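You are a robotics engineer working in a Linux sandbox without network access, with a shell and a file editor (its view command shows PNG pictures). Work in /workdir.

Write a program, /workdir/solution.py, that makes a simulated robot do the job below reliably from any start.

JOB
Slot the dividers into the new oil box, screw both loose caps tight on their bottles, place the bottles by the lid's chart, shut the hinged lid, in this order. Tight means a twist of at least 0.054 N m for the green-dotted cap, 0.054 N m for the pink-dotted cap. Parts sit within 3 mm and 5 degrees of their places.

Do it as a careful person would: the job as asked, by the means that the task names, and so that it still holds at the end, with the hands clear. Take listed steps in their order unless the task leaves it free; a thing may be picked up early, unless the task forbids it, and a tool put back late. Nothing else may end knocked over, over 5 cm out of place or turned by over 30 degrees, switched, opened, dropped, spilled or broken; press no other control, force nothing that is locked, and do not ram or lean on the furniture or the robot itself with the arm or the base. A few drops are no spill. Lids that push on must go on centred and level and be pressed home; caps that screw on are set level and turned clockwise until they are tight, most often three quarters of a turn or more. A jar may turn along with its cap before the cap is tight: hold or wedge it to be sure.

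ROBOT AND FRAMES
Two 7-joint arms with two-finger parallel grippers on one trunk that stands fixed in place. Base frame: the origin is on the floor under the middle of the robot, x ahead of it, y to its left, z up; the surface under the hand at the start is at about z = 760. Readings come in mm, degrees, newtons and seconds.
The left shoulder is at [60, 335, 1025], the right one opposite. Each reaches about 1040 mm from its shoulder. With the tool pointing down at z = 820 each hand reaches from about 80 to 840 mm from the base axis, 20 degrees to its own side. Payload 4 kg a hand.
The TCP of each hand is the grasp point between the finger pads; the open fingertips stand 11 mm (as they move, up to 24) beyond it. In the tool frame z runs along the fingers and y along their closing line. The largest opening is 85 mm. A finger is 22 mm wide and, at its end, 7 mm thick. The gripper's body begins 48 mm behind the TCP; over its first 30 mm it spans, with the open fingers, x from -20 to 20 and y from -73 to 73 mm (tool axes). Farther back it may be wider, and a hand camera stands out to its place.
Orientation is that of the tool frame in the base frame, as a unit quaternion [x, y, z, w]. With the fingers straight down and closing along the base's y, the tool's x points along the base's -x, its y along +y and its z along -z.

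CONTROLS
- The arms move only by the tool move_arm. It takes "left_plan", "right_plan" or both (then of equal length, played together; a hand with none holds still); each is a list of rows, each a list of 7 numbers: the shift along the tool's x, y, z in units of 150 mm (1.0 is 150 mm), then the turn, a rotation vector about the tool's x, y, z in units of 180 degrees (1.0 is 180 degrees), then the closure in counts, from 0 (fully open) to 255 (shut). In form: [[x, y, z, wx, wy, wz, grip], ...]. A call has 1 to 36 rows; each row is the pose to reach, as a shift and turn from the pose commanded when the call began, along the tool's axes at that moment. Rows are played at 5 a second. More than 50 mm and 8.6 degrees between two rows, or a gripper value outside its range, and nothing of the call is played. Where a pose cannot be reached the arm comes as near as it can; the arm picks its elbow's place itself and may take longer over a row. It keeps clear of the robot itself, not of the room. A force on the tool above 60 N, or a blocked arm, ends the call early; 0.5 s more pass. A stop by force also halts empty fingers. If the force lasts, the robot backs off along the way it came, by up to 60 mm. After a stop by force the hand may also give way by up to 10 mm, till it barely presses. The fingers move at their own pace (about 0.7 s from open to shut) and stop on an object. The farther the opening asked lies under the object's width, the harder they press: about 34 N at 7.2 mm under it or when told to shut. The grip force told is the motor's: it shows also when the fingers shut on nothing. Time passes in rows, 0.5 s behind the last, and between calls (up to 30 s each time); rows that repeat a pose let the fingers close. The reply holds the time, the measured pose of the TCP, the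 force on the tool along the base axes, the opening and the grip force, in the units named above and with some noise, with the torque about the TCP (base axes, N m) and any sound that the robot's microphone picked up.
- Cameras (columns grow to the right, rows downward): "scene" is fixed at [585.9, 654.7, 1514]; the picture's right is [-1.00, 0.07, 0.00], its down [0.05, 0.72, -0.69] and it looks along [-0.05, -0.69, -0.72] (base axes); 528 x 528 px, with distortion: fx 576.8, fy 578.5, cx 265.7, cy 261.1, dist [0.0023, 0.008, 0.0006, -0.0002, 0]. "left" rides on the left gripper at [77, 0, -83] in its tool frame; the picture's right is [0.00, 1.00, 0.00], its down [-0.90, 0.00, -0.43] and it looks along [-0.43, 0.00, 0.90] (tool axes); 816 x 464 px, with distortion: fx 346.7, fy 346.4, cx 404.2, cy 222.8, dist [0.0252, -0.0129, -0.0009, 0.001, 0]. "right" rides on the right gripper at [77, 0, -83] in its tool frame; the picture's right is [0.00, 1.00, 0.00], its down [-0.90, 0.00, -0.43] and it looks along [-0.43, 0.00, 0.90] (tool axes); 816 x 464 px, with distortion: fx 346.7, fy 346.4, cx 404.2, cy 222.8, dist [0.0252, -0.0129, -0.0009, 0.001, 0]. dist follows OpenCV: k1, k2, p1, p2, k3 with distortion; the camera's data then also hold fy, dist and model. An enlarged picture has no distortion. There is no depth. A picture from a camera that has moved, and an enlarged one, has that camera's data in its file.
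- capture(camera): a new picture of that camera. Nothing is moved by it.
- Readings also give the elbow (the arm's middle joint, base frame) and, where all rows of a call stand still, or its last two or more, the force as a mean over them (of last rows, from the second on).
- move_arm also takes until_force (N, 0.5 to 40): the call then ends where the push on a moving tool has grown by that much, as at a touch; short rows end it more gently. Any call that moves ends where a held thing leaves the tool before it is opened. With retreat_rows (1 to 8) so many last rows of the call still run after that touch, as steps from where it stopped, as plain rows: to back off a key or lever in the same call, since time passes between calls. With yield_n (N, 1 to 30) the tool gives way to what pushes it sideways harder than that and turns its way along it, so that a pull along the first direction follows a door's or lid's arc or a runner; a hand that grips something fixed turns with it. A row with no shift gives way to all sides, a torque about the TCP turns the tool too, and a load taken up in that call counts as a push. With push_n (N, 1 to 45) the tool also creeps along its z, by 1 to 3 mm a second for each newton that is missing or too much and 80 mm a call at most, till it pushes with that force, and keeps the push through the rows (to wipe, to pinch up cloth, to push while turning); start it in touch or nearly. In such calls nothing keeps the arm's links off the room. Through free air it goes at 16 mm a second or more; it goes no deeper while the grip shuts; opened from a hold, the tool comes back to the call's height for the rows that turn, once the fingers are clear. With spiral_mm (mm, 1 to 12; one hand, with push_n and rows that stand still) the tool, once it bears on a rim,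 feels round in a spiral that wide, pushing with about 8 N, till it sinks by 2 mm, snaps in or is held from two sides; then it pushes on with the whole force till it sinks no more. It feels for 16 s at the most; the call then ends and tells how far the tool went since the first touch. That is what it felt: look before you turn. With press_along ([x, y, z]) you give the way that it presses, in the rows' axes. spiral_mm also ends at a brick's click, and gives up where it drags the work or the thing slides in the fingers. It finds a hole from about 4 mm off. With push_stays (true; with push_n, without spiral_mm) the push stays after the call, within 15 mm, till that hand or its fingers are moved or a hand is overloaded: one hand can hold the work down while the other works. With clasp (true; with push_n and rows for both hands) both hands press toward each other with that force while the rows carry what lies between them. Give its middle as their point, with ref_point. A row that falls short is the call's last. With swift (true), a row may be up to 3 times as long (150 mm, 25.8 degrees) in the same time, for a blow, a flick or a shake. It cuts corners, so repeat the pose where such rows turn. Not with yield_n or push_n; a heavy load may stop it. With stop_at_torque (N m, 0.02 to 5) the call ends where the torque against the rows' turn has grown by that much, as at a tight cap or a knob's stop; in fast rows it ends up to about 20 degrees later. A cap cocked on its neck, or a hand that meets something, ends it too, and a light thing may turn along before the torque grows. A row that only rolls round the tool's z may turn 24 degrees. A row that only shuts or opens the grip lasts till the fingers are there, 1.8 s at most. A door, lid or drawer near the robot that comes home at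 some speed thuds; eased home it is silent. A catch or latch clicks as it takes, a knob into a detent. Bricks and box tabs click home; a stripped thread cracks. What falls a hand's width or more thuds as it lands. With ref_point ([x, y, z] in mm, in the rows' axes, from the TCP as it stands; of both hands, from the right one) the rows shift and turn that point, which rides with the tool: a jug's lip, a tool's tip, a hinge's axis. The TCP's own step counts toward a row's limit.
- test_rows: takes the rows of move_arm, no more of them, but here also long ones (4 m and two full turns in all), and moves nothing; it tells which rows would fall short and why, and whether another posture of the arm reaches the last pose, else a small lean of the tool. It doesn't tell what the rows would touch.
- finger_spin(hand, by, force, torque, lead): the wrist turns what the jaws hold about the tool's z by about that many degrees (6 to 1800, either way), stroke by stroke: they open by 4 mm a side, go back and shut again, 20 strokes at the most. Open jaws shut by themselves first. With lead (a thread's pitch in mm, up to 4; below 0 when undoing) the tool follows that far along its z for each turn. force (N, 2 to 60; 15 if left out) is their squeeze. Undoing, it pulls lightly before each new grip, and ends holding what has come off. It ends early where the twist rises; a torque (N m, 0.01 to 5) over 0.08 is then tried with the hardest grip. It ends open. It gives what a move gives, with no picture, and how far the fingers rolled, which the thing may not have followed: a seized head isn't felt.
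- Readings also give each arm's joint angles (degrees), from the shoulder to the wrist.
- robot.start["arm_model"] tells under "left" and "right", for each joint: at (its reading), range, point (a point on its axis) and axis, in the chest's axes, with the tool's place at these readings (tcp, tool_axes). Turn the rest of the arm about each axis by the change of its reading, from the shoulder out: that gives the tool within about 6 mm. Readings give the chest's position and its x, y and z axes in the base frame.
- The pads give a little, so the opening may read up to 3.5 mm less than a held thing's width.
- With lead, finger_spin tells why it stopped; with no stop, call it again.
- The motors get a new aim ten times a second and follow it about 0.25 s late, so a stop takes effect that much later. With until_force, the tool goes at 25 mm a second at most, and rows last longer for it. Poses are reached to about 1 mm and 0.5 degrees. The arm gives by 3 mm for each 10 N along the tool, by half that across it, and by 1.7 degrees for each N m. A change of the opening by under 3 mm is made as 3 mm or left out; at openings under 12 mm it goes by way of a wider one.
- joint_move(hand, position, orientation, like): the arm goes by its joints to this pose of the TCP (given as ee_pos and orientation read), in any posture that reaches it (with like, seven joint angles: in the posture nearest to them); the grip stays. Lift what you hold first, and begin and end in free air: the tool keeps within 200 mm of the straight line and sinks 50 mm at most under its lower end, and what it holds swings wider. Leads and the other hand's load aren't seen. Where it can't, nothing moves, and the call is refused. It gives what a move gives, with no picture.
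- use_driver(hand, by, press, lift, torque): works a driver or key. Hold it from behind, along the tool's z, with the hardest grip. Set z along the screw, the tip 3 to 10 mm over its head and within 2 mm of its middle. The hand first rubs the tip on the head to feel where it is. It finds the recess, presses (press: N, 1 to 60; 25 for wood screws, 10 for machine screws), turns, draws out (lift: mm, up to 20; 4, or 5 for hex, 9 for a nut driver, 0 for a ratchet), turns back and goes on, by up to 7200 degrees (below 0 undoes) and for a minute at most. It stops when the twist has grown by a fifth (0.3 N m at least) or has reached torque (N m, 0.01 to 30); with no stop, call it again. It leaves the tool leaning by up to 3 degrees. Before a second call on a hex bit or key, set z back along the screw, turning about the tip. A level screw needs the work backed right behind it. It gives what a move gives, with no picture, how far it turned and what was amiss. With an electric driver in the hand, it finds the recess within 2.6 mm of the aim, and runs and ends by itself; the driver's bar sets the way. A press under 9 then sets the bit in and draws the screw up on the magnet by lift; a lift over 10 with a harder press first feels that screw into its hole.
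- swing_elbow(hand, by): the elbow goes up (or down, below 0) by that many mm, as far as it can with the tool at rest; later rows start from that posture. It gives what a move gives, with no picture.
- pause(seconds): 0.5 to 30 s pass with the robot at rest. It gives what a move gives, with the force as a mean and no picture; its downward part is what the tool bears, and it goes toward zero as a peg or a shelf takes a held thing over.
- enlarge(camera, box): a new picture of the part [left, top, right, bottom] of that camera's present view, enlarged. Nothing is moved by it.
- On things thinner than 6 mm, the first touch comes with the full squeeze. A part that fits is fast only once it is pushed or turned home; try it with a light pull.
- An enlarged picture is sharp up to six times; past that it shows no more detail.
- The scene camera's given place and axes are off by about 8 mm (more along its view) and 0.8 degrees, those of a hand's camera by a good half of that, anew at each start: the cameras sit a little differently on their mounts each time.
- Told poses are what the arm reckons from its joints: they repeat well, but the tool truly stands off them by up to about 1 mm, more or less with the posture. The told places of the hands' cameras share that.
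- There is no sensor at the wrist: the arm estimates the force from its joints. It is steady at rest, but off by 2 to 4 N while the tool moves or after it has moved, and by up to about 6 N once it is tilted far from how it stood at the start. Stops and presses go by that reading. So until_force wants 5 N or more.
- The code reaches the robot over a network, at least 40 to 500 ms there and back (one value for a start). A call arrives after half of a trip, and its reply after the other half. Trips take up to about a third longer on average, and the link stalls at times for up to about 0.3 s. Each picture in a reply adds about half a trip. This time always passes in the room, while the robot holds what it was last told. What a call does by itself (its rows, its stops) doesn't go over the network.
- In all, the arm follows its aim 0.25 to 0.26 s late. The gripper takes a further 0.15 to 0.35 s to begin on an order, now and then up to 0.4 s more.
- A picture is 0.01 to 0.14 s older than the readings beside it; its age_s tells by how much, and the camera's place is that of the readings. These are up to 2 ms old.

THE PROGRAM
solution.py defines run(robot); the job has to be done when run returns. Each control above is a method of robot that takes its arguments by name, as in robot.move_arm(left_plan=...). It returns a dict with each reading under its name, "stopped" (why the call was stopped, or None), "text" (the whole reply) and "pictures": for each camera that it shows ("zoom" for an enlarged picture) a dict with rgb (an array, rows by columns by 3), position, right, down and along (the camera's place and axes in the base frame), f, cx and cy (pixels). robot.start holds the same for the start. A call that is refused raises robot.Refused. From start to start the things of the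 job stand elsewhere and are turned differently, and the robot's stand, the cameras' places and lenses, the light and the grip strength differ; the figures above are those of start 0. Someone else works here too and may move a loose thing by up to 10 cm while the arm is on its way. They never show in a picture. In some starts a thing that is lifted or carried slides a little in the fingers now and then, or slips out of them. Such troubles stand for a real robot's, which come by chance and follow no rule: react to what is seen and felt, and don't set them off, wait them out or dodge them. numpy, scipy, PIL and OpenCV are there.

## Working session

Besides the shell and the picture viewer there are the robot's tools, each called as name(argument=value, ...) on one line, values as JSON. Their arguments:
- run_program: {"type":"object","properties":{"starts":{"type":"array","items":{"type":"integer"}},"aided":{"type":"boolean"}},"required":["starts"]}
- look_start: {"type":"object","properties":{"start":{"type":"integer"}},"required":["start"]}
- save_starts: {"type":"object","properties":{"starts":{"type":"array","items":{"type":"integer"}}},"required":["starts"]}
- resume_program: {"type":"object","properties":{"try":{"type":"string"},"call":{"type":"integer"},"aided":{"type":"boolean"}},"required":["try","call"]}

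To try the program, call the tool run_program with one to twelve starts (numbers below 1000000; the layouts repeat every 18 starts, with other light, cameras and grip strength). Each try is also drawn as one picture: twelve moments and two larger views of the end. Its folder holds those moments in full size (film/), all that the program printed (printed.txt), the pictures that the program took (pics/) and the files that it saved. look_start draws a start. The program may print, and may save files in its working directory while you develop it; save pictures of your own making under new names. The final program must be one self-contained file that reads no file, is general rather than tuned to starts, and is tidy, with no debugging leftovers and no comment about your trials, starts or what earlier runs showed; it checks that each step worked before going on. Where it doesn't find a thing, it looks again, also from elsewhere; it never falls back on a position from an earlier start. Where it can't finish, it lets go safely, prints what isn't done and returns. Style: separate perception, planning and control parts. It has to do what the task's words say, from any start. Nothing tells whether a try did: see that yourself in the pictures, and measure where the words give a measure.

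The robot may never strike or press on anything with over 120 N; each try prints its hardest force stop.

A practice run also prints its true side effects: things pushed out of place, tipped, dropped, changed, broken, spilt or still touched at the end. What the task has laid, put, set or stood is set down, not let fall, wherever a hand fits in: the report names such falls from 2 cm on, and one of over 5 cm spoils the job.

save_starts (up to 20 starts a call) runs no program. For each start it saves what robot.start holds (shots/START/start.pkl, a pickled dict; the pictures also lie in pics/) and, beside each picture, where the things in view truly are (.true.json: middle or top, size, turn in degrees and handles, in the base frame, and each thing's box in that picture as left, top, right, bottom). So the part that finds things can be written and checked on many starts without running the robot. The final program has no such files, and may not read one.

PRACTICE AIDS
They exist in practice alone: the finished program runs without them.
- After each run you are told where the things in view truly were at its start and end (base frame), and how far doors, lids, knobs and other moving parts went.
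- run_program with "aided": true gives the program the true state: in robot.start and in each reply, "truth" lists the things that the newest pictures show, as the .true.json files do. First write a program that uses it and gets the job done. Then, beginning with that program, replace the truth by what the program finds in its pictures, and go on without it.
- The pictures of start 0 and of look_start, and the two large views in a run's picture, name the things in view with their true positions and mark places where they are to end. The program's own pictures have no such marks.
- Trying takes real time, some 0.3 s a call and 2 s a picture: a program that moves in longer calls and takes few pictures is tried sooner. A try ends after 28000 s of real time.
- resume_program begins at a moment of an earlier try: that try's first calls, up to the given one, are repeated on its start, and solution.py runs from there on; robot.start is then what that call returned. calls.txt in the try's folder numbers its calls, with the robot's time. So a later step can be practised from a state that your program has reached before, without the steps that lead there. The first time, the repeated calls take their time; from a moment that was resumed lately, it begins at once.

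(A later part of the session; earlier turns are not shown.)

```bash
cd /workdir && sed -n 1,280p src/50_job.py
```

```text
# ======================================================================================
# The job
# ======================================================================================

PARK = {"left": pose((500.0, 460.0, 1050.0), 0.0), "right": pose((500.0, -460.0, 1050.0), 0.0)}
OVERVIEWS = ((500.0, -40.0, 1120.0), (590.0, -80.0, 1060.0), (420.0, -40.0, 1120.0), (540.0, -180.0, 1080.0))
DIVIDER_VIEWS = (((-130.0, -190.0), (-10.0, -190.0), 90.0), ((110.0, -190.0), (-10.0, -190.0), 90.0),   # eye, target; side
                 ((-60.0, -90.0), (-30.0, -140.0), -90.0), ((-10.0, -290.0), (-10.0, -160.0), -90.0),
                 ((-150.0, 0.0), (-100.0, -20.0), -90.0))
SURVEY_PLACES = ((-30.0, 30.0, 0.0), (-30.0, 290.0, 0.0), (-190.0, 200.0, 90.0),      # x, y from the box; side
                 (-90.0, 400.0, 0.0), (70.0, 170.0, 0.0), (-90.0, -90.0, 0.0))
TIGHT_TWIST = 0.10                      # N m; well above the 0.054 N m that count as tight
THREAD_PITCH = 3.3
STROKE = 310.0                          # as far as the wrist turns a cap in one go
HOVER = 45.0                            # height above a grasp from which the last look is taken
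PLACED_WELL, PLACED_WITHIN = 2.0, 3.0   # how near to its place a bottle should be, and has to be
SETBACKS_PER_STEP = 12


class Job:
    def __init__(self, robot):
        self.robot = robot
        self.left, self.right = Arm(robot, "left"), Arm(robot, "right")
        self.world = World()
        self.chart = None
        self.loose = set()              # the numbers of the bottles whose caps are not tight yet
        self.placings = Counter()       # how often each bottle has been set in its cell

    # ---- looking -------------------------------------------------------------------

    def find_box(self, arm):
        for point in OVERVIEWS:
            arm.move([unwound(arm.name, pose(point, 180.0))], 0.0)
            view = arm.look()
            arm.camera.grey = commonest_grey(view)
            box = spot_box(view)
            if box is not None:
                self.world.box, self.world.mat = box, Mat(box.centre, np.full(2, 500.0), 0.0)
                return view
        raise Setback("the box is not in sight")

    def calibrate(self, arm):
        """Finds how the hand's camera really sits, from the box as it shows in several poses."""
        world, views = self.world, []
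        for view_pose in calibration_views(arm.name, world):
            arm.travel(world, view_pose, 85.0)
            views.append(arm.look(world.box.point(0.0, 0.0, RIM_Z), 160.0))
        arm.camera.mount = np.zeros(6)
        arm.camera.grey = np.nanmedian([grey_of_mat(view, world.box) for view in views], axis=0)
        box = fit_box(views, world.box, calibrate=True)
        if box is None:
            raise Setback("the views of the box do not agree")
        world.box = box
        return views

    def check_box(self, view):
        box = locate_box(view, self.world.box)
        if box is None:
            raise Setback("the box is not where it was")
        self.world.box = box

    def look_at_box(self, arm, side):
        """Finds the box anew from above."""
        middle = self.world.box.point(0.0, 0.0, RIM_Z)
        for turn, height in ((0.0, 270.0), (0.0, 420.0), (70.0, 420.0), (-70.0, 420.0)):
            view_pose = survey_view(arm.name, middle + height * UP + 60.0 * heading(side + turn), middle, side + turn)
            if view_pose is not None:
                arm.travel(self.world, view_pose)
                with suppress(Setback):
                    return self.check_box(arm.look())
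        raise Setback("the box is not in sight")

    def survey_dividers(self, arm):
        """Looks from two sides, and from more while dividers are missing."""
        world, views = self.world, []
        for eye, target, side in DIVIDER_VIEWS:
            middle = world.box.point(*target, MAT_Z + 15.0)
            view_pose = survey_view(arm.name, world.box.point(*eye, MAT_Z + 360.0), middle, side)
            if view_pose is not None:
                arm.travel(world, view_pose, 0.0)
                views.append(Mosaic([arm.look(middle, 175.0), arm.look()]))
            if len(views) > 1:
                world.dividers = find_dividers(views, world)
                if len(world.dividers) >= 4 - world.seated and (len(views) > 2 or not any(d.roll for d in world.dividers)):
                    break
        world.holders = world.holders or [divider.holder for divider in world.dividers if not divider.roll]

    def survey_items(self, arm):
        """Looks from two places, and from more until nine bottles and their caps are counted."""
        world, views, sightings = self.world, [], []
        middle = world.box.point(-40.0, 160.0, MAT_Z + 30.0)
        for x, y, side in SURVEY_PLACES:
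            view_pose = survey_view(arm.name, world.box.point(x, y, MAT_Z + 470.0), middle, side)
            if view_pose is None:
                continue
            arm.travel(world, view_pose, 0.0)
            whole = arm.look()
            world.box = locate_box(whole, world.box) or world.box
            views.append(Mosaic([arm.look(middle + s * 60.0 * heading(side), 240.0) for s in (-1.0, 1.0)] + [whole]))
            sightings.append(sightings_of_items(views[-1], world))
            if len(views) > 1:
                world.items = find_items(views, sightings)
                name_items(world.items, self.chart)
                kinds = [item.kind for item in world.items]
                numbers = [item.number for item in world.items if item.kind != "cap"]
                if len(numbers) == 9 and None not in numbers and kinds.count("cap") == kinds.count("open"):
                    return
        raise Setback("not all bottles and caps are in sight")

    def look_at_chart(self, arm):
        box = self.world.box
        middle = box.lid_point(LID_OPEN, CHART_ROWS[1], 0.0, CHART_DEPTH)
        for turn, lean, distance in ((-170.0, -28.0, 290.0), (-150.0, -20.0, 330.0), (170.0, -35.0, 260.0)):
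            view_pose = reachable_viewpoint(arm.name, self.world, middle, box.yaw + turn, lean, distance)
            if view_pose is not None:
                arm.travel(self.world, view_pose, 85.0)
                self.chart = read_chart(arm.look(middle, 140.0), box)
                if self.chart is not None:
                    return
        raise Setback("the chart cannot be read")

    def look_closely(self, arm, item):
        """Corrects the item's place from near by."""
        found = fit_item([arm.look(item.top, 55.0)], item, 7.0)
        if found is None:
            raise Setback("the thing is not where it was")
        item.base, item.axis = found.base, found.axis

    def off_centre(self, arm, bottles):
        """Measures from near by which of the bottles in the box stand too far from their cells' middles."""
        self.look_at_box(arm, 0.0)
        view = arm.look(self.world.box.point(0.0, 0.0, RIM_Z), 150.0)
        self.check_box(view)
        for bottle in bottles:
            bottle.base = (fit_item([view], bottle, 4.0) or bottle).base
        return [bottle for bottle in bottles if norm(bottle.base - self.world.box.cell(bottle.number))
                > (PLACED_WELL if self.placings[bottle.number] < 3 else PLACED_WITHIN)]

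    # ---- handling ------------------------------------------------------------------

    def park(self, arm):
        if self.world.box is None or (arm.twisted and arm.pose[2] > 1020.0):
            arm.swing_to(PARK[arm.name])
        elif norm(arm.pose - PARK[arm.name]) > 20.0:
            arm.travel(self.world, PARK[arm.name])
            if arm.twisted:
                arm.swing_to(PARK[arm.name])

    def other(self, arm):
        return self.right if arm is self.left else self.left

    def pick_up(self, arm, grasp, shape, *widths, slack=2.0):
        """Comes down on a thing, grasps and lifts it."""
        self.world.failed.append(grasp)
        arm.move([raised(grasp, 20.0 + slack)])
        if arm.lower(grasp) > slack:
            raise Setback("the fingers came down on something")
        arm.grasp(shape, *widths)
        self.world.failed.pop()
        arm.move([raised(arm.pose, 10.0)])

    def take(self, arm, item, grasp, width=None):
        """Looks at the item from just above and picks it up. Gives the grasp as it was made."""
        width = width or 2 * (NECK_RADIUS if item.kind == "open" else CAP_RADIUS)
        arm.travel(self.world, raised(grasp, HOVER), width + jaw_clearance(self.world, item))
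        planned = replace(item)
        self.look_closely(arm, item)
        self.pick_up(arm, moved_with(grasp, planned, item), item_shape(item), width)
        return arm.origin

    def put(self, arm, item, down, extra=JAW_CLEARANCE, hover=14.0):
        """Carries the held item over the pose, sets it down by touch and lets go."""
        arm.carry(self.world, raised(down, hover), item)
        if arm.lower(raised(down, -2.5)) > 11.5:
            raise Setback("the thing met something before it was down")
        arm.release(extra)

    def lay_elsewhere(self, arm, item):
        up, down = plan_to_lay_elsewhere(arm.name, self.world, item)
        spot = from_tool(down, in_tool(up, item.middle))
        grasp = self.take(arm, item, up, 2 * item.radius)
        self.put(arm, item, delivery(grasp, item.middle, spot, down[3], 0.0))
        arm.rise(40.0)

    def stand_up(self, arm, item):
        """Turns an item a quarter toward upright, or else moves it to where that can be done."""
        for up, down in plans_to_right(arm.name, self.world, item)[:12]:
            if arm.can_follow([raised(up, 90.0), up, raised(up, 30.0), raised(down, 30.0), down]):
                break
        else:
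            return self.lay_elsewhere(arm, item) if item.lying else self.move_inverted(arm, item)
        spot = from_tool(down, in_tool(up, item.base))
        grasp = self.take(arm, item, up)
        self.put(arm, item, delivery(grasp, item.base, spot, *down[3:5]))
        item.base, item.axis = spot, axes(down) @ axes(up).T @ item.axis
        arm.move([raised(backed(arm.pose, 25.0), 25.0)])
        self.park(arm)

    def set_aside(self, arm, item, spot):
        up, down = plan_transfer(arm.name, self.world, item, spot)
        grasp = self.take(arm, item, up)
        self.put(arm, item, delivery(grasp, item.base, spot, *down[3:5]))
        item.base = spot
        arm.rise(30.0)

    def put_in_cell(self, arm, bottle):
        world, over_rim = self.world, RIM_Z - FLOOR_Z + 10.0
        up, down = plan_transfer(arm.name, world, bottle, world.box.cell(bottle.number))
        self.look_at_box(arm, down[3])
        grasp = self.take(arm, bottle, up)
        self.put(arm, bottle, delivery(grasp, bottle.base, world.box.cell(bottle.number), *down[3:5]), JAW_CLEARANCE / 2, over_rim)
        self.placings[bottle.number] += 1
        arm.rise(30.0)

    def take_divider(self, divider, slot):
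        """Grasps and lifts a standing divider."""
        arm, up = self.right, plan_divider(self.world, divider, slot)
        arm.travel(self.world, raised(up, HOVER), 24.0)
        if fit_divider([arm.look()], [divider], 4.0) is None:
            raise Setback("the divider is not where it was")
        self.pick_up(arm, up, divider_shape(divider), DIVIDER_THICKNESS)
        arm.move([raised(arm.pose, 40.0)], shift=15.0)

    def pinch(self, divider, grasp, *widths):
        """Shuts the jaws on a fallen divider and lifts it."""
        arm = self.right
        arm.travel(self.world, raised(grasp, HOVER), PINCH_OPENING)
        if not wood_at(arm.look(), divider):
            raise Setback("the divider is not where it was")
        self.pick_up(arm, raised(grasp, -3.5), divider_shape(divider), *widths, slack=16.0)
        arm.move([raised(arm.pose, 40.0)], shift=15.0)

    def lay_flat(self, divider):
        """Lays a fallen divider on the bare mat; one that comes up by its faces is let go at a slant."""
        arm = self.right
        up, down = plan_to_lay_flat(self.world, divider)
        self.pinch(divider, up, DIVIDER_HEIGHT - 1.0, DIVIDER_THICKNESS)
        if arm.width < DIVIDER_HEIGHT / 2:
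            down[5] = 30.0 * np.sign(axes(down)[:2, 1] @ (self.world.box.centre - down[:2]))
        arm.travel(self.world, raised(down, 35.0), without=divider)
        arm.lower(raised(down, -2.5))
        arm.release(9.0)
        arm.move([backed(arm.pose, 50.0)], shift=10.0)

    def turn_on_edge(self, divider, slot):
        """The right hand picks up a flat divider and takes it anew from the left one, which rolls it."""
        world, left, right = self.world, self.left, self.right
        lean = best_of([(merit, lean) for lean, merit in leans_for_slot(world, slot).items() if lean <= 0.0], "the slot is out of reach")
        self.pinch(divider, plan_pinch(world, divider, 8.0), DIVIDER_HEIGHT - 1.0)
        offer, hold, roll = plan_handover(world, divider, right.origin)
        right.travel(world, offer, without=divider)
        left.travel(world, backed(hold, 50.0), 24.0)
        left.move([hold], shift=15.0)
        left.take_over(right, DIVIDER_THICKNESS)
        right.move([backed(right.pose, 50.0)], 24.0 + DIVIDER_HEIGHT)
        left.roll(roll, 10.0)
        top = top_edge(left.held()).mean(axis=0)
        grasp = delivery(grasp_divider(slot, slot.yaw, lean), slot.top, top, offer[3], offer[4] + lean)
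        right.move([backed(grasp, 40.0)], 24.0)
        right.move([grasp], shift=10.0)
        right.take_over(left, DIVIDER_THICKNESS)
        left.move([backed(left.pose, 50.0)])
        self.park(left)

    def insert(self, divider):
        """Takes the divider that the hand holds to the next slot, lines its end up with the groove and lowers it."""
        world, arm, depth = self.world, self.right, RIM_Z - FLOOR_Z
        ends = top_edge(arm.load)
        held, edge = ends.mean(axis=0) * [1, 0, 1], ends[1] - ends[0]
        lean = np.degrees(np.arctan(edge[2] / edge[0]))

        def seated(along, above):
            slot = world.box.slots()[world.seated]
            attitude = pose(slot.top + along * heading(slot.yaw) + above * UP, slot.yaw, lean)
            return unwound(arm.name, shifted(attitude, -axes(attitude) @ held))

        for nudge in (0.0, -0.9, 0.9, -1.8, 1.8):
            arm.travel(world, seated(25.0, depth + 22.0), without=divider)
```

```bash
cd /workdir && sed -n 280,540p src/50_job.py; cat dev/exp.py; cat dev/spy.py; cat sm.sh; cat dev/ed.py
```

```text
            arm.travel(world, seated(25.0, depth + 22.0), without=divider)
            world.box = fit_box([arm.look()], world.box) or world.box
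            now = arm.measured()
            top, along = from_tool(now, held), heading(now[3])
            offset = end_offset(arm.look(top + divider.length / 2 * along - 20.0 * UP, 35.0), top, along, divider.length)
            held = held + (offset or 0.0) * along @ axes(now)
            arm.travel(world, seated(nudge, depth + 22.0), without=divider)
            arm.move([seated(nudge, depth + 9.0)])
            if arm.lower(seated(nudge, depth - 10.0), 5.0, 2.5) < 2.0:
                break
            arm.rise(22.0)
        else:
            raise Setback("the divider does not find its grooves")
        if arm.lower(seated(nudge, -1.5), 8.0) > 10.5:
            raise Setback("the divider did not go in")
        arm.release(9.0)
        arm.rise(28.0)
        world.dividers.remove(divider)

    def slot_is_filled(self):
        """Presses on the next slot. Tells whether a divider is home in it."""
        arm, slot = self.right, self.world.box.slots()[self.world.seated]
        lean = best_of([(merit, lean) for lean, merit in leans_for_slot(self.world, slot).items()], "the slot is out of reach")
        above = unwound(arm.name, raised(grasp_divider(slot, slot.yaw, lean), 35.0))
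        arm.travel(self.world, above, 0.0)
        for force in (10.0, 20.0):
            height = arm.feel_height(slot.top, *above[3:5], force)
            if height < 2.5:
                return height > -4.0
        raise Setback("the divider does not go all the way down")

    def screw_on(self, arm, cap, bottle):
        """Sets the cap on the neck and runs it down, pressing the bottle onto the mat meanwhile."""
        grasp = self.take(arm, cap, plan_cap_grasp(arm.name, self.world, cap))
        side = facing(arm.name, bottle.base) + STROKE / 2
        for nudge in (0.0, -1.2, 1.2):
            arm.carry(self.world, delivery(grasp, cap.base, bottle.base + (CAP_REST + 50.0) * UP, side, 0.0), cap)
            self.look_closely(arm, bottle)
            seated = delivery(grasp, cap.base, bottle.base + CAP_REST * UP + nudge * heading(side), side, 0.0)
            arm.move([raised(seated, 18.0)])
            if arm.lower(raised(seated, -7.0)) < 2.0:
                raise Setback("there is no neck under the cap")
            if arm.press(5.0) < seated[2] + 5.5:
                break
        else:
            raise Setback("the cap does not go over the neck")
        self.world.items.remove(cap)
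        bottle.kind, arm.load = "bottle", None
        arm.roll(STROKE, 12.0, push_n=10.0)
        arm.release(JAW_CLEARANCE)
        arm.rise(20.0)
        arm.roll(-STROKE, 22.0)
        arm.move([raised(grasp_from_above(bottle, side, 0.0), 15.0)])
        arm.lower(grasp_from_above(bottle, side, 0.0))
        arm.grasp(item_shape(bottle), 2 * CAP_RADIUS)
        arm.roll(STROKE, 12.0, push_n=10.0)
        arm.release(JAW_CLEARANCE)
        arm.rise(40.0)

    def tighten(self, bottle):
        """The right hand holds the bottle while the left one turns the cap up to its twist."""
        left, right = self.left, self.right
        up, down = plan_transfer(left.name, self.world, bottle, bottle.base, leans=(0.0,))
        for station, waiting, hold in plans_to_hold(self.world, bottle, up):
            if right.can_follow([raised(waiting, 100.0), waiting, hold]):
                break
        else:
            raise Setback("no way to hold the bottle")
        self.park(left)
        right.move([raised(waiting, 100.0), waiting], 45.0)
        grasp = self.take(left, bottle, up)
        hanging = from_tool(station, in_tool(grasp, bottle.base) * [1, 0, 1])
        left.carry(self.world, station, bottle)
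        try:
            right.move([hold], shift=15.0)
            right.grasp(hanging[None], 2 * BODY_RADIUS)
            if any(left.spin(360.0, TIGHT_TWIST, THREAD_PITCH) for _ in range(2)):
                self.loose.discard(bottle.number)
            left.move([station])
            left.grasp(item_shape(replace(bottle, base=hanging)), 2 * CAP_RADIUS)
            left.origin = grasp
        finally:
            right.release(20.0)
            right.move([waiting])
        self.put(left, bottle, grasp)
        left.rise(30.0)
        self.park(right)
        if bottle.number in self.loose:
            raise Setback("the cap did not come up to its twist")

    def swing_lid(self):
        world = self.world
        self.look_at_box(self.left, 0.0)
        for arm, side in product((self.left, self.right) if world.box.centre[1] > 0 else (self.right, self.left), (90.0, -90.0)):
            poses, openings = zip(*lid_path(world.box, side, 25.0 if arm is self.left else -25.0))
            if arm.can_follow([backed(poses[0], 45.0), *poses[::8], poses[-1]]):
                break
        else:
            raise Setback("the lid is out of reach")
        self.park(self.other(arm))
        arm.travel(world, backed(poses[0], 45.0), 85.0)
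        arm.move(poses[:1], shift=10.0)
        for part in (slice(1, 31), slice(31, None)):
            if not arm.play(poses[part], openings[part], until_force=15.0):
                raise Setback("the lid met something")
            world.lid = 0.0                 # from half way on it comes down by its own weight
        arm.move([raised(backed(arm.pose, 30.0), 10.0)])

    def let_go(self, arm):
        """After a setback: puts back what the hand holds, opens it and takes it out of the way."""
        arm.resync()
        if arm.load is not None and arm.width > 1.0:
            with suppress(Setback):
                arm.rise(50.0)
                arm.move([raised(arm.origin, max(60.0, arm.pose[2] - arm.origin[2])), raised(arm.origin, 45.0)])
                arm.lower(raised(arm.origin, -2.5))
        if 1.0 < arm.width < 30.0 and arm.opening < arm.width - 1.0:
            arm.release(JAW_CLEARANCE / 2)
        arm.load = None
        with suppress(Setback, self.robot.Refused):
            if arm.pose[2] < 950.0:
                arm.move([backed(arm.pose, 30.0)])
                arm.rise(40.0)
            self.park(arm)

    # ---- the steps: each call does one piece and tells whether the step is complete ----

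    def get_ready(self):
        left, right = self.left, self.right
        self.park(left)
        views = [self.find_box(right)]
        views += self.calibrate(right)
        mat = find_mat(views, self.world.box)
        if mat is None:
            raise Setback("the mat is not in sight")
        self.world.mat = mat
        self.park(right)
        self.calibrate(left)
        self.look_at_chart(left)
        self.park(left)
        return True

    def slot_dividers(self):
        world, arm = self.world, self.right
        self.look_at_box(arm, 90.0)
        self.survey_dividers(arm)
        while world.seated < 4:
            slot = world.box.slots()[world.seated]
            if len(world.dividers) >= 4 - world.seated or not self.slot_is_filled():
                divider = best_of([(abs(d.roll), d) for d in world.dividers if d.roll or d.length == slot.length],
                                  "no divider for the next slot is in sight")
                if not divider.roll:
                    self.take_divider(divider, slot)
                elif lies_clear(world, divider) and divider.length == slot.length:
                    self.turn_on_edge(divider, slot)
                else:
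                    self.lay_flat(divider)
                    return False
                self.insert(divider)
                if not self.slot_is_filled():
                    raise Setback("the divider is not in its slot")
            world.seated += 1
        self.park(arm)
        return True

    def cap_bottles(self):
        world, arm = self.world, self.left
        self.survey_items(arm)
        self.loose |= {item.number for item in world.items if item.kind == "open"}
        if not self.loose:
            return True
        bottle = next(item for item in world.items if item.kind != "cap" and item.number == min(self.loose))
        if not bottle.upright:
            self.stand_up(arm, bottle)
        elif bottle.kind == "bottle":
            self.tighten(bottle)
        elif not room_to_turn(world, bottle, bottle.base):
            self.set_aside(arm, bottle, next(spot for spot in free_spots(world, bottle) if room_to_turn(world, bottle, spot)))
        else:
            cap = min((item for item in world.items if item.kind == "cap"),
                      key=lambda cap: (cap.number != bottle.number, cap.upright))
            if cap.upright:
                self.screw_on(arm, cap, bottle)
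            else:
                self.stand_up(arm, cap)
        return False

    def place_bottles(self):
        world, arm = self.world, self.left
        self.survey_items(arm)
        bottles = [item for item in world.items if item.kind != "cap"]
        waiting = ([bottle for bottle in bottles if norm(bottle.base - world.box.cell(bottle.number)) > 9.0]
                   or self.off_centre(arm, bottles))
        if not waiting:
            return True

        def blocked(bottle):
            return any(norm(other.base - world.box.cell(bottle.number)) < 20.0 for other in waiting if other is not bottle)

        bottle = min(waiting, key=lambda item: (not world.box.holds(item.base), item.lying, item.base[1]))
        if bottle.lying:
            self.stand_up(arm, bottle)
        elif blocked(bottle):
            self.set_aside(arm, bottle, free_spots(world, bottle)[0])
        else:
            self.put_in_cell(arm, bottle)
        return False

    def shut_lid(self):
        world = self.world
        if world.lid > 0.0:
            self.swing_lid()
        front = world.box.lid_point(0.0, LID_LENGTH - 20.0, 0.0, LID_TOP)
        arm = min((self.left, self.right), key=lambda arm: norm(arm.pose[:3] - front))
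        side = facing(arm.name, front)
        arm.travel(world, pose(front + 60.0 * UP, side), 0.0)
        for force in (8.0, 16.0):
            height = arm.feel_height(front, side, 0.0, force)
            if abs(height) < 3.0:
                return True
            if height < 0.0:
                world.lid = LID_OPEN
                break
        raise Setback("the lid is not down on the rim")

    def work_at(self, step):
        setbacks = 0
        for _ in range(50):
            try:
                if step():
                    return
            except (Setback, self.robot.Refused) as trouble:
                print("Setback:", trouble)
                for arm in (self.left, self.right):
                    self.let_go(arm)
                setbacks += 1
                if setbacks == SETBACKS_PER_STEP:
                    break
        raise Unfinished


def run(robot):
    job = Job(robot)
    steps = [("finding the box and reading its chart", job.get_ready), ("slotting the dividers", job.slot_dividers),
             ("screwing the caps tight", job.cap_bottles), ("placing the bottles", job.place_bottles),
             ("shutting the lid", job.shut_lid)]
    with suppress(Unfinished):
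        while steps:
            job.work_at(steps[0][1])
            print("Done:", steps.pop(0)[0])
    for arm in (job.left, job.right):
        job.let_go(arm)
    for name, _ in steps:
        print("Not done:", name)

DROP=dict(p=dict(divider=0.,cap=.6,bottle=.35),left=None,rng=None,n=0,most=7)
_pick=Job.pick_up
def pick_up(self,arm,grasp,shape,*widths,**k):
    kind='divider' if arm is self.right else 'cap' if np.ptp(shape,axis=0).max()<35 else 'bottle'
    if DROP['rng'] is None: DROP['rng']=np.random.default_rng(int(abs(self.robot.start['right_ee_pos'][0]*10))+1)
    DROP['left']=None
    if DROP['rng'].random()<DROP['p'][kind] and DROP['n']<DROP['most']: DROP['next']=DROP['rng'].uniform(25,135)
    else: DROP['next']=None
    return _pick(self,arm,grasp,shape,*widths,**k)
Job.pick_up=pick_up
_grasp=Arm.grasp
def grasp(self,*a):
    _grasp(self,*a); DROP['left']=DROP.get('next'); DROP['path']=DROP.pop('next',None); DROP['arm']=self
Arm.grasp=grasp
_play=Arm.play
def play(self,poses,openings,**o):
    if self.load is None or DROP['left'] is None or DROP['arm'] is not self or o: return _play(self,poses,openings,**o)
    s=np.cumsum([norm((b-a)[:3]) for a,b in zip([self.pose,*poses],poses)])
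    if s[-1]<DROP['left']: DROP['left']-=s[-1]; return _play(self,poses,openings)
    k=int(np.searchsorted(s,DROP['left'])); poses=list(poses[:k+3]); DROP['left']=None; DROP['n']+=1
    before={t['name']:t for t in self.robot.truth}; self.load=None; wd=self.width
    _play(self,poses,[0. if i<k else wd+9. for i in range(len(poses))]); self.robot.pause(seconds=1.); self.jaws(0.)
    b=JOB[0].world.box.centre
    print('## drop %.0f'%DROP['path'],[(t['name'][:9],(np.array(t['centre'])-[*b,769]).round().tolist(),t['tilt']) for t in self.robot.truth if 'tilt' in t and t['name'] in before and 'divider' not in t['name'] and norm(np.array(t['centre'])-before[t['name']]['centre'])>4])
    raise Setback('slipped (on purpose)')
Arm.play=play


import pickle, sys, time, traceback
class Spy:
    def __init__(s,robot):
        s.r=robot; s.start=robot.start; s.Refused=robot.Refused; s.truth=robot.start.get('truth'); s.prev=None; s.shots=[]; s.t=0; s.n=0
    def __getattr__(s,name):
        f=getattr(s.r,name)
        def call(**kw):
            s.n+=1; r=f(**kw)
            if r.get('truth'): s.truth=r['truth']
            h='left' if 'left_plan' in kw or kw.get('hand')=='left' else 'right'
            extra=[l for l in r['text'].split('\n') if not l.startswith(('left','right','time_s','chest'))]
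            opts={k:v for k,v in kw.items() if 'plan' not in k}
            if name=='pause': s.t=r['time_s']; return r
            if name=='test_rows': print('  test',h,r['text'][:200])
            elif h+'_ee_pos' in r:
                s.t=r['time_s']
                e=Rotation.from_quat(r[h+'_orientation']).as_euler('ZYX',degrees=True)
                print(' ',h[0],s.n,name[:4],len(kw.get(h+'_plan',[])),opts or '',r[h+'_ee_pos'],'%.0f %.0f %.0f'%(e[0],-e[1],wrap(e[2]-180)),'F',r[h+'_force'],'w',r[h+'_gripper_width'],round(r[h+'_finger_force']),'J',np.round(r[h+'_joint angles']).astype(int).tolist(),'t',r['time_s'],extra or '')
            if s.truth and h+'_ee_pos' in r and name!='test_rows':
                wd=r[h+'_gripper_width']; Rm=Rotation.from_quat(r[h+'_orientation']).as_matrix(); pp=np.array(r[h+'_ee_pos'])
                if 1<wd<27 and r[h+'_finger_force']>10:
                    c=[t for t in s.truth if 'yaw' in t and (('divider' in t['name'])==(wd<5))]
                    t=min(c,key=lambda t:norm(np.array(t['centre'])-pp-Rm[:,2]*(27 if wd<5 else 30))) if c else None
                    if t: print('      H'+'ELD',h[0],t['name'],((np.array(t['centre'])-pp)@Rm).round(1).tolist(),'tilt',t['tilt'])
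            if s.truth:
                now={}
                for t in s.truth:
                    k=t['name']
                    while k in now: k+='+'
                    now[k]=(t['centre'],t.get('yaw',t.get('now')),t.get('tilt'))
                if s.prev:
                        p=s.prev.get(k)
                        if p is None or norm(np.array(v[0])-p[0])>1.5 or abs(wrap(v[1]-p[1]))>3 or abs((v[2] or 0)-(p[2] or 0))>1.5:
                            print('      TRUE',k,*v); s.prev[k]=v
                else: s.prev=now
            return r
        return call
def _fmt(x):
    if isinstance(x,Item): return '%s#%s%s%s'%(x.kind,x.number,x.base.round(1).tolist(),'' if x.upright else ' ax%.0f'%azimuth(x.axis) if x.lying else ' INV')
    if isinstance(x,Divider): return 'div%.0f%s@%.1f r%.0f'%(x.length,x.middle.round(1).tolist(),x.yaw,x.roll)
    if isinstance(x,Box): return 'box%s@%.2f'%(x.centre.round(1).tolist(),x.yaw)
    if isinstance(x,Mat): return 'mat%s%s@%.1f'%(x.centre.round(1).tolist(),x.half.round(1).tolist(),x.yaw)
    if isinstance(x,Arm): return x.name
    if isinstance(x,(list,tuple)): return '['+' '.join(map(_fmt,x))+']'
    if isinstance(x,(float,np.ndarray)): return str(np.round(np.asarray(x,float),2).tolist())
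    return '' if isinstance(x,(View,Mosaic,World)) else str(x)
_look=Arm.look
def look(self,target=None,half=None):
    v=_look(self,target,half); p=dict(v.picture); p['rgb']=cv2.imencode('.png',p['rgb'])[1]
    fs=[f.name for f in traceback.extract_stack() if f.name not in('<listcomp>','look','w')]
    spy=self.robot; spy.shots.append(dict(tag=fs[-1],hand=self.name,pic=p,truth=spy.truth,pose=self.measured(),width=self.width,target=target,t=spy.t,mount=self.camera.mount.copy(),grey=self.camera.grey.copy(),box=JOB[0].world.box and (JOB[0].world.box.centre,JOB[0].world.box.yaw),mat=JOB[0].world.mat and vars(JOB[0].world.mat)))
    print('  shot',len(spy.shots)-1,fs[-1]); return v
Arm.look=look
def _trace_method(cls,name,before=True,after=None):
    f=getattr(cls,name)
    def w(self,*a,**k):
        if before: print('==',name,*map(_fmt,a))
        r=f(self,*a,**k)
        if after: print('=>',name,after(self,a,r))
        return r
    setattr(cls,name,w)
for _n in ('insert','screw_on','tighten','stand_up','lay_elsewhere','set_aside','put_in_cell','swing_lid','let_go','turn_over','lay_flat','turn_on_edge'):
    if hasattr(Job,_n): _trace_method(Job,_n)
_trace_method(Job,'calibrate',False,lambda s,a,r:_fmt([a[0],len(r),a[0].camera.mount,a[0].camera.grey,s.world.box]))
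_trace_method(Job,'look_closely',False,lambda s,a,r:_fmt(a[1]))
_trace_method(Job,'off_centre',False,lambda s,a,r:_fmt([(b.base-s.world.box.cell(b.number))[:2].round(1) for b in sorted(a[1],key=lambda b:b.number)]))
_trace_method(Arm,'feel_height',False,lambda s,a,r:_fmt(r))
def _trace_fn(name,show=lambda a,r:_fmt(r)):
    f=globals()[name]
    def w(*a,**k):
        t=time.process_time(); r=f(*a,**k); print('=>',name,show(a,r),'%.1fs'%(time.process_time()-t)); return r
    globals()[name]=w
for _n in ('locate_box','fit_box','find_mat','read_chart','find_dividers','fit_divider','end_offset'): _trace_fn(_n)
_trace_fn('find_items',lambda a,r:len(r))
_trace_fn('name_items',lambda a,r:_fmt(sorted(a[0],key=lambda i:(i.kind,i.number or 0))))
JOB=[]
_init=Job.__init__
def _new(self,robot): _init(self,robot); JOB.append(self)
Job.__init__=_new
_run=run
def run(robot):
    spy=Spy(robot); t=time.process_time()
    try: (globals().get('experiment') or _run)(spy)
    except Exception: traceback.print_exc(file=sys.stdout)
    pickle.dump(spy.shots,open('shots.pkl','wb'))
    print(' '*3100); print('END t',spy.t,'cpu %.0f'%(time.process_time()-t))
#!/bin/bash
for d in runs/$1*/; do echo "## $d $(tail -1 $d/printed.txt)"; grep -n "^## \|Setback\|^== [^l]\|== lay\|Not done\|Trace\|Error" $d/printed.txt | grep -v "on purpose" | sed -e '/## drop/!s/\[.*//' -e 's/== //' -e 's/ left//; s/ right//' -e 's/put_in_cell bottle/P/; s/insert div/D/; s/stand_up/up/; s/; the commanded.*//; s/bottle#/b/; s/\.0//g' | awk -F: '{n=$1; $1=""; if ($0~/Setback|Not done|Trace|Error|## /) printf "\n   !%s%s ->", n, substr($0,1,150); else printf "%s", $0} END{print ""}' | head -${2:-24}; done
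def sub(p,old,new):
    s=open(p).read(); assert s.count(old)==1,(p,old,s.count(old)); open(p,'w').write(s.replace(old,new))
def cut(p,a,b,new):
    s=open(p).read(); i=s.index(a); j=s.index(b,i) if b else len(s); open(p,'w').write(s[:i]+new+s[j:])
H,PE,PL,C,J=['/workdir/src/%s.py'%n for n in('00_head','20_perception','30_planning','40_control','50_job')]
```

```bash
cd /workdir && sed -n 96,120p src/30_planning.py; grep -n "out of reach" -B22 runs/026_start380/printed.txt | cut -c1-210 | tail -60
```

```text
    middle = facing(hand, hand_pose)
    return pose(hand_pose[:3], middle + wrap(hand_pose[3] - middle), *hand_pose[4:])


def wrist_and_elbow(hand, hand_pose):
    """Where they are, from the shoulder, when the elbow is as high as it can be."""
    wrist = hand_pose[:3] - WRIST_TO_TCP * axes(hand_pose)[:, 2] - SHOULDER[hand]
    span = norm(wrist)
    rise = (np.arcsin(wrist[2] / span)
            + np.arccos(np.clip((UPPER_ARM ** 2 + span ** 2 - FOREARM ** 2) / (2 * UPPER_ARM * span), -1.0, 1.0)))
    return wrist, UPPER_ARM * (np.cos(rise) * heading(azimuth(wrist)) + np.sin(rise) * UP)


def in_reach(hand, hand_pose, roll=ROLL_RANGE, bend=12.0):
    """Whether the arm takes that pose well away from its limits and from straight joints."""
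    wrist, elbow = wrist_and_elbow(hand, hand_pose)
    forearm, tool, outward = (wrist - elbow) / FOREARM, axes(hand_pose)[:, 2], heading(azimuth(wrist))
    inward = forearm[2] * outward - (forearm @ outward) * UP
    bent = np.arccos(np.clip(forearm @ tool, -1.0, 1.0))
    return bool(WRIST_RANGE[0] < norm(wrist) < WRIST_RANGE[1] and elbow @ outward > 80.0
                and bend < np.degrees(bent) < 113.0 and tool @ inward > -0.5 * np.sin(bent)
                and abs(hand_pose[3] - facing(hand, hand_pose)) <= roll)


def drawn_into_reach(hand, hand_pose):
426-  l 338 move 6  [481.8, 149.5, 1156.6] 0 -0 -1 F [0.7, -1.8, 0.9] w 0.0 30 J [171, -26, 127, 62, 20, 100, -37] t 429.4 
427-  shot 104 survey_items
428-=> fit_box box[488.7, -20.6]@-0.03 0.0s
429-=> locate_box box[488.7, -20.6]@-0.03 0.0s
430-  shot 105 survey_items
431-  shot 106 survey_items
432-=> find_items 9 1.4s
433-=> name_items [bottle#0[559.4, 158.2, 769.0] bottle#1[403.9, 235.3, 769.0] bottle#2[492.4, 108.3, 769.0] bottle#4[510.6, 246.1, 769.0] bottle#6[559.4, 104.2, 769.0] bottle#8[492.5, 155.3, 769.0] cap#7[369.7
434-  l 345 move 8  [444.6, 78.5, 1156.8] 0 6 4 F [0.7, 0.1, -0.7] w 0.0 31 J [175, -38, 90, 66, 48, 110, -68] t 436.6 
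435-  l 346 move 5  [441.8, 76.7, 1156.0] 0 6 4 F [1.6, -0.2, 0.0] w 0.0 30 J [176, -37, 93, 66, 46, 108, -67] t 437.4 
436-  l 347 move 5  [442.5, 76.0, 1156.3] 0 7 4 F [2.0, 0.0, 0.3] w 0.0 31 J [175, -38, 90, 67, 48, 109, -68] t 438.1 
437:Setback: a pose is out of reach
--
561-=> find_items 9 0.7s
562-=> name_items [bottle#0[559.2, 158.1, 769.0] bottle#1[403.8, 235.3, 769.0] bottle#2[492.2, 108.4, 769.0] bottle#4[510.4, 246.1, 769.0] bottle#6[559.1, 104.2, 769.0] bottle#8[492.3, 155.3, 769.0] cap#7[369.4
563-  l 456 move 12  [443.6, 350.8, 1164.7] 20 -5 -13 F [0.7, 0.1, -0.1] w 0.0 31 J [113, -28, 94, 75, 15, 98, -36] t 571.5 
564-  shot 152 survey_items
565-=> fit_box box[488.8, -19.7]@0.09 0.0s
566-=> locate_box box[488.8, -19.7]@0.09 0.0s
567-  shot 153 survey_items
568-  shot 154 survey_items
569-=> find_items 9 1.2s
570-=> name_items [bottle#0[559.2, 158.3, 769.0] bottle#1[403.8, 235.4, 769.0] bottle#2[492.3, 108.5, 769.0] bottle#4[510.5, 246.2, 769.0] bottle#6[559.2, 104.3, 769.0] bottle#8[492.4, 155.4, 769.0] cap#7[369.5
571-  l 463 swin 0 {'hand': 'left', 'by': 37.00626304824664} [443.4, 351.1, 1165.3] 20 -5 -13 F [1.6, -1.7, -0.2] w 0.0 31 J [127, -14, 131, 75, -3, 97, -16] t 578.5 
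572-  l 464 move 6  [481.1, 148.9, 1156.9] -0 -0 -1 F [1.1, -1.2, -0.8] w 0.0 30 J [171, -26, 126, 62, 20, 100, -37] t 580.3 
573-  shot 155 survey_items
574-=> fit_box box[488.6, -20.7]@-0.02 0.0s
575-=> locate_box box[488.6, -20.7]@-0.02 0.0s
576-  shot 156 survey_items
577-  shot 157 survey_items
578-=> find_items 9 1.3s
579-=> name_items [bottle#0[559.2, 158.3, 769.0] bottle#1[403.8, 235.3, 769.0] bottle#2[492.3, 108.5, 769.0] bottle#4[510.4, 246.1, 769.0] bottle#6[559.2, 104.3, 769.0] bottle#8[492.4, 155.4, 769.0] cap#7[369.5
580-  l 471 move 8  [443.9, 78.4, 1157.0] 0 6 4 F [1.6, -1.8, -1.3] w 0.0 30 J [175, -38, 91, 66, 47, 109, -67] t 587.3 
581-  l 472 move 5  [444.0, 78.4, 1157.0] 0 6 4 F [1.5, -1.7, -1.3] w 0.0 31 J [175, -38, 91, 66, 47, 109, -67] t 588.0 
582-  l 473 move 5  [443.6, 77.0, 1156.8] 0 6 4 F [1.6, -2.4, -1.5] w 0.0 30 J [176, -38, 91, 66, 47, 109, -68] t 588.8 
583:Setback: a pose is out of reach
--
707-=> find_items 9 0.8s
708-=> name_items [bottle#0[559.2, 158.3, 769.0] bottle#1[403.7, 235.2, 769.0] bottle#2[492.3, 108.4, 769.0] bottle#4[510.5, 246.0, 769.0] bottle#6[559.2, 104.2, 769.0] bottle#8[492.3, 155.4, 769.0] cap#7[369.6
709-  l 582 move 12  [442.5, 350.0, 1165.3] 20 -5 -13 F [1.4, -2.1, -0.2] w 0.0 30 J [113, -28, 92, 75, 15, 99, -37] t 723.4 
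710-  shot 203 survey_items
711-=> fit_box box[489.0, -19.8]@0.09 0.0s
712-=> locate_box box[489.0, -19.8]@0.09 0.0s
713-  shot 204 survey_items
714-  shot 205 survey_items
715-=> find_items 9 1.3s
716-=> name_items [bottle#0[559.3, 158.3, 769.0] bottle#1[403.8, 235.4, 769.0] bottle#2[492.5, 108.5, 769.0] bottle#4[510.6, 246.2, 769.0] bottle#6[559.3, 104.3, 769.0] bottle#8[492.5, 155.5, 769.0] cap#7[369.7
717-  l 589 swin 0 {'hand': 'left', 'by': 39.31282588796989} [442.5, 350.0, 1165.5] 20 -5 -13 F [1.2, -2.0, -0.5] w 0.0 30 J [127, -14, 130, 75, -3, 97, -17] t 730.6 
718-  l 590 move 6  [482.1, 148.8, 1155.3] 0 -0 -1 F [1.8, -0.9, 0.2] w 0.0 30 J [171, -26, 127, 62, 20, 100, -38] t 732.5 
719-  shot 206 survey_items
720-=> fit_box box[489.0, -20.2]@0.10 0.0s
721-=> locate_box box[489.0, -20.2]@0.10 0.0s
722-  shot 207 survey_items
723-  shot 208 survey_items
724-=> find_items 9 1.5s
725-=> name_items [bottle#0[559.4, 158.3, 769.0] bottle#1[403.9, 235.4, 769.0] bottle#2[492.6, 108.5, 769.0] bottle#4[510.7, 246.2, 769.0] bottle#6[559.4, 104.4, 769.0] bottle#8[492.6, 155.5, 769.0] cap#7[369.8
726-  l 597 move 8  [445.0, 78.6, 1156.7] -0 6 4 F [2.3, -0.6, -0.7] w 0.0 30 J [175, -38, 90, 66, 48, 110, -68] t 739.8 
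727-  l 598 move 5  [444.7, 77.3, 1156.5] 0 6 4 F [1.2, 0.1, 0.0] w 0.0 30 J [176, -38, 91, 66, 48, 110, -68] t 740.6 
728-  l 599 move 5  [444.5, 77.2, 1156.8] 0 6 4 F [1.3, 0.0, 0.0] w 0.0 30 J [176, -38, 91, 66, 48, 110, -68] t 741.3 
729:Setback: a pose is out of reach
```

```bash
cd /workdir && sed -n 395,428p runs/026_start380/printed.txt | grep "^  l" | cut -c1-200; echo; grep -h "^  [lr] " runs/02[01]_*/printed.txt | sed -n 's/.*J \[\([^]]*\)\].*/\1/p' | tr -d ',' | awk '{for(i=1;i<=7;i++){if(NR==1||$i<mn[i])mn[i]=$i; if(NR==1||$i>mx[i])mx[i]=$i}} END{for(i=1;i<=7;i++)print i,mn[i],mx[i]}'; python - <<'E'
import pickle
s=pickle.load(open('/workdir/shots/0/start.pkl','rb'))
print(s['arm_model']['left'])
E
```

```text
  l 309 move 14  [401.6, 20.0, 1141.1] -0 13 8 F [0.5, 0.2, 0.4] w 0.0 30 J [79, 21, 43, 70, 0, 90, -40] t 399.0 
  l 316 move 7  [463.4, 245.1, 1153.1] 0 3 -7 F [0.5, -1.4, 0.3] w 0.0 31 J [44, 13, 50, 76, -18, 93, 4] t 405.4 
  l 323 move 13  [373.9, 81.0, 1140.4] 90 14 -5 F [1.0, -0.5, 0.4] w 0.0 31 J [84, 20, 54, 73, -1, 97, -120] t 413.3 
  l 330 move 12  [443.1, 350.1, 1164.3] 20 -5 -13 F [0.4, -0.2, -1.4] w 0.0 30 J [114, -27, 96, 75, 13, 98, -35] t 420.6 
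  l 337 swin 0 {'hand': 'left', 'by': 33.99755159322831} [443.4, 350.6, 1165.2] 20 -5 -13 F [0.9, 0.1, 0.1] w 0.0 30 J [127, -14, 131, 75, -3, 97, -17] t 427.7 
  l 338 move 6  [481.8, 149.5, 1156.6] 0 -0 -1 F [0.7, -1.8, 0.9] w 0.0 30 J [171, -26, 127, 62, 20, 100, -37] t 429.4 

1 -62 119
2 -43 104
3 -76 95
4 22 134
5 -171 113
6 -92 118
7 -168 176
{'at': [4.33, 9.74, -19.64, 75.43, 3.31, 95.43, 156.59], 'range': [[-175.0, 175.0], [-126.0, 126.0], [-175.0, 175.0], [2.0, 145.0], [-175.0, 175.0], [-117.0, 117.0], [-175.0, 175.0]], 'point': [[60.0, 330.0, -128.4], [60.4, 335.4, 0.0], [96.4, 339.0, 207.3], [129.3, 330.5, 415.1], [317.2, 242.3, 435.0], [413.9, 200.2, 444.9], [413.7, 200.2, 277.5]], 'axis': [[0.0, 0.0, -1.0], [0.0754, 0.9972, 0.0], [0.1687, -0.0128, 0.9856], [0.4014, 0.9141, -0.0569], [0.9137, -0.3954, 0.0938], [0.3971, 0.9178, 0.0006], [-0.0005, 0.0008, -1.0]], 'slides': [False, False, False, False, False, False, False], 'tcp': [413.7, 200.3, 135.4], 'tool_axes': [[-1.0, -0.0002, 0.0005], [-0.0002, 1.0, 0.0008], [-0.0005, 0.0008, -1.0]]}
```

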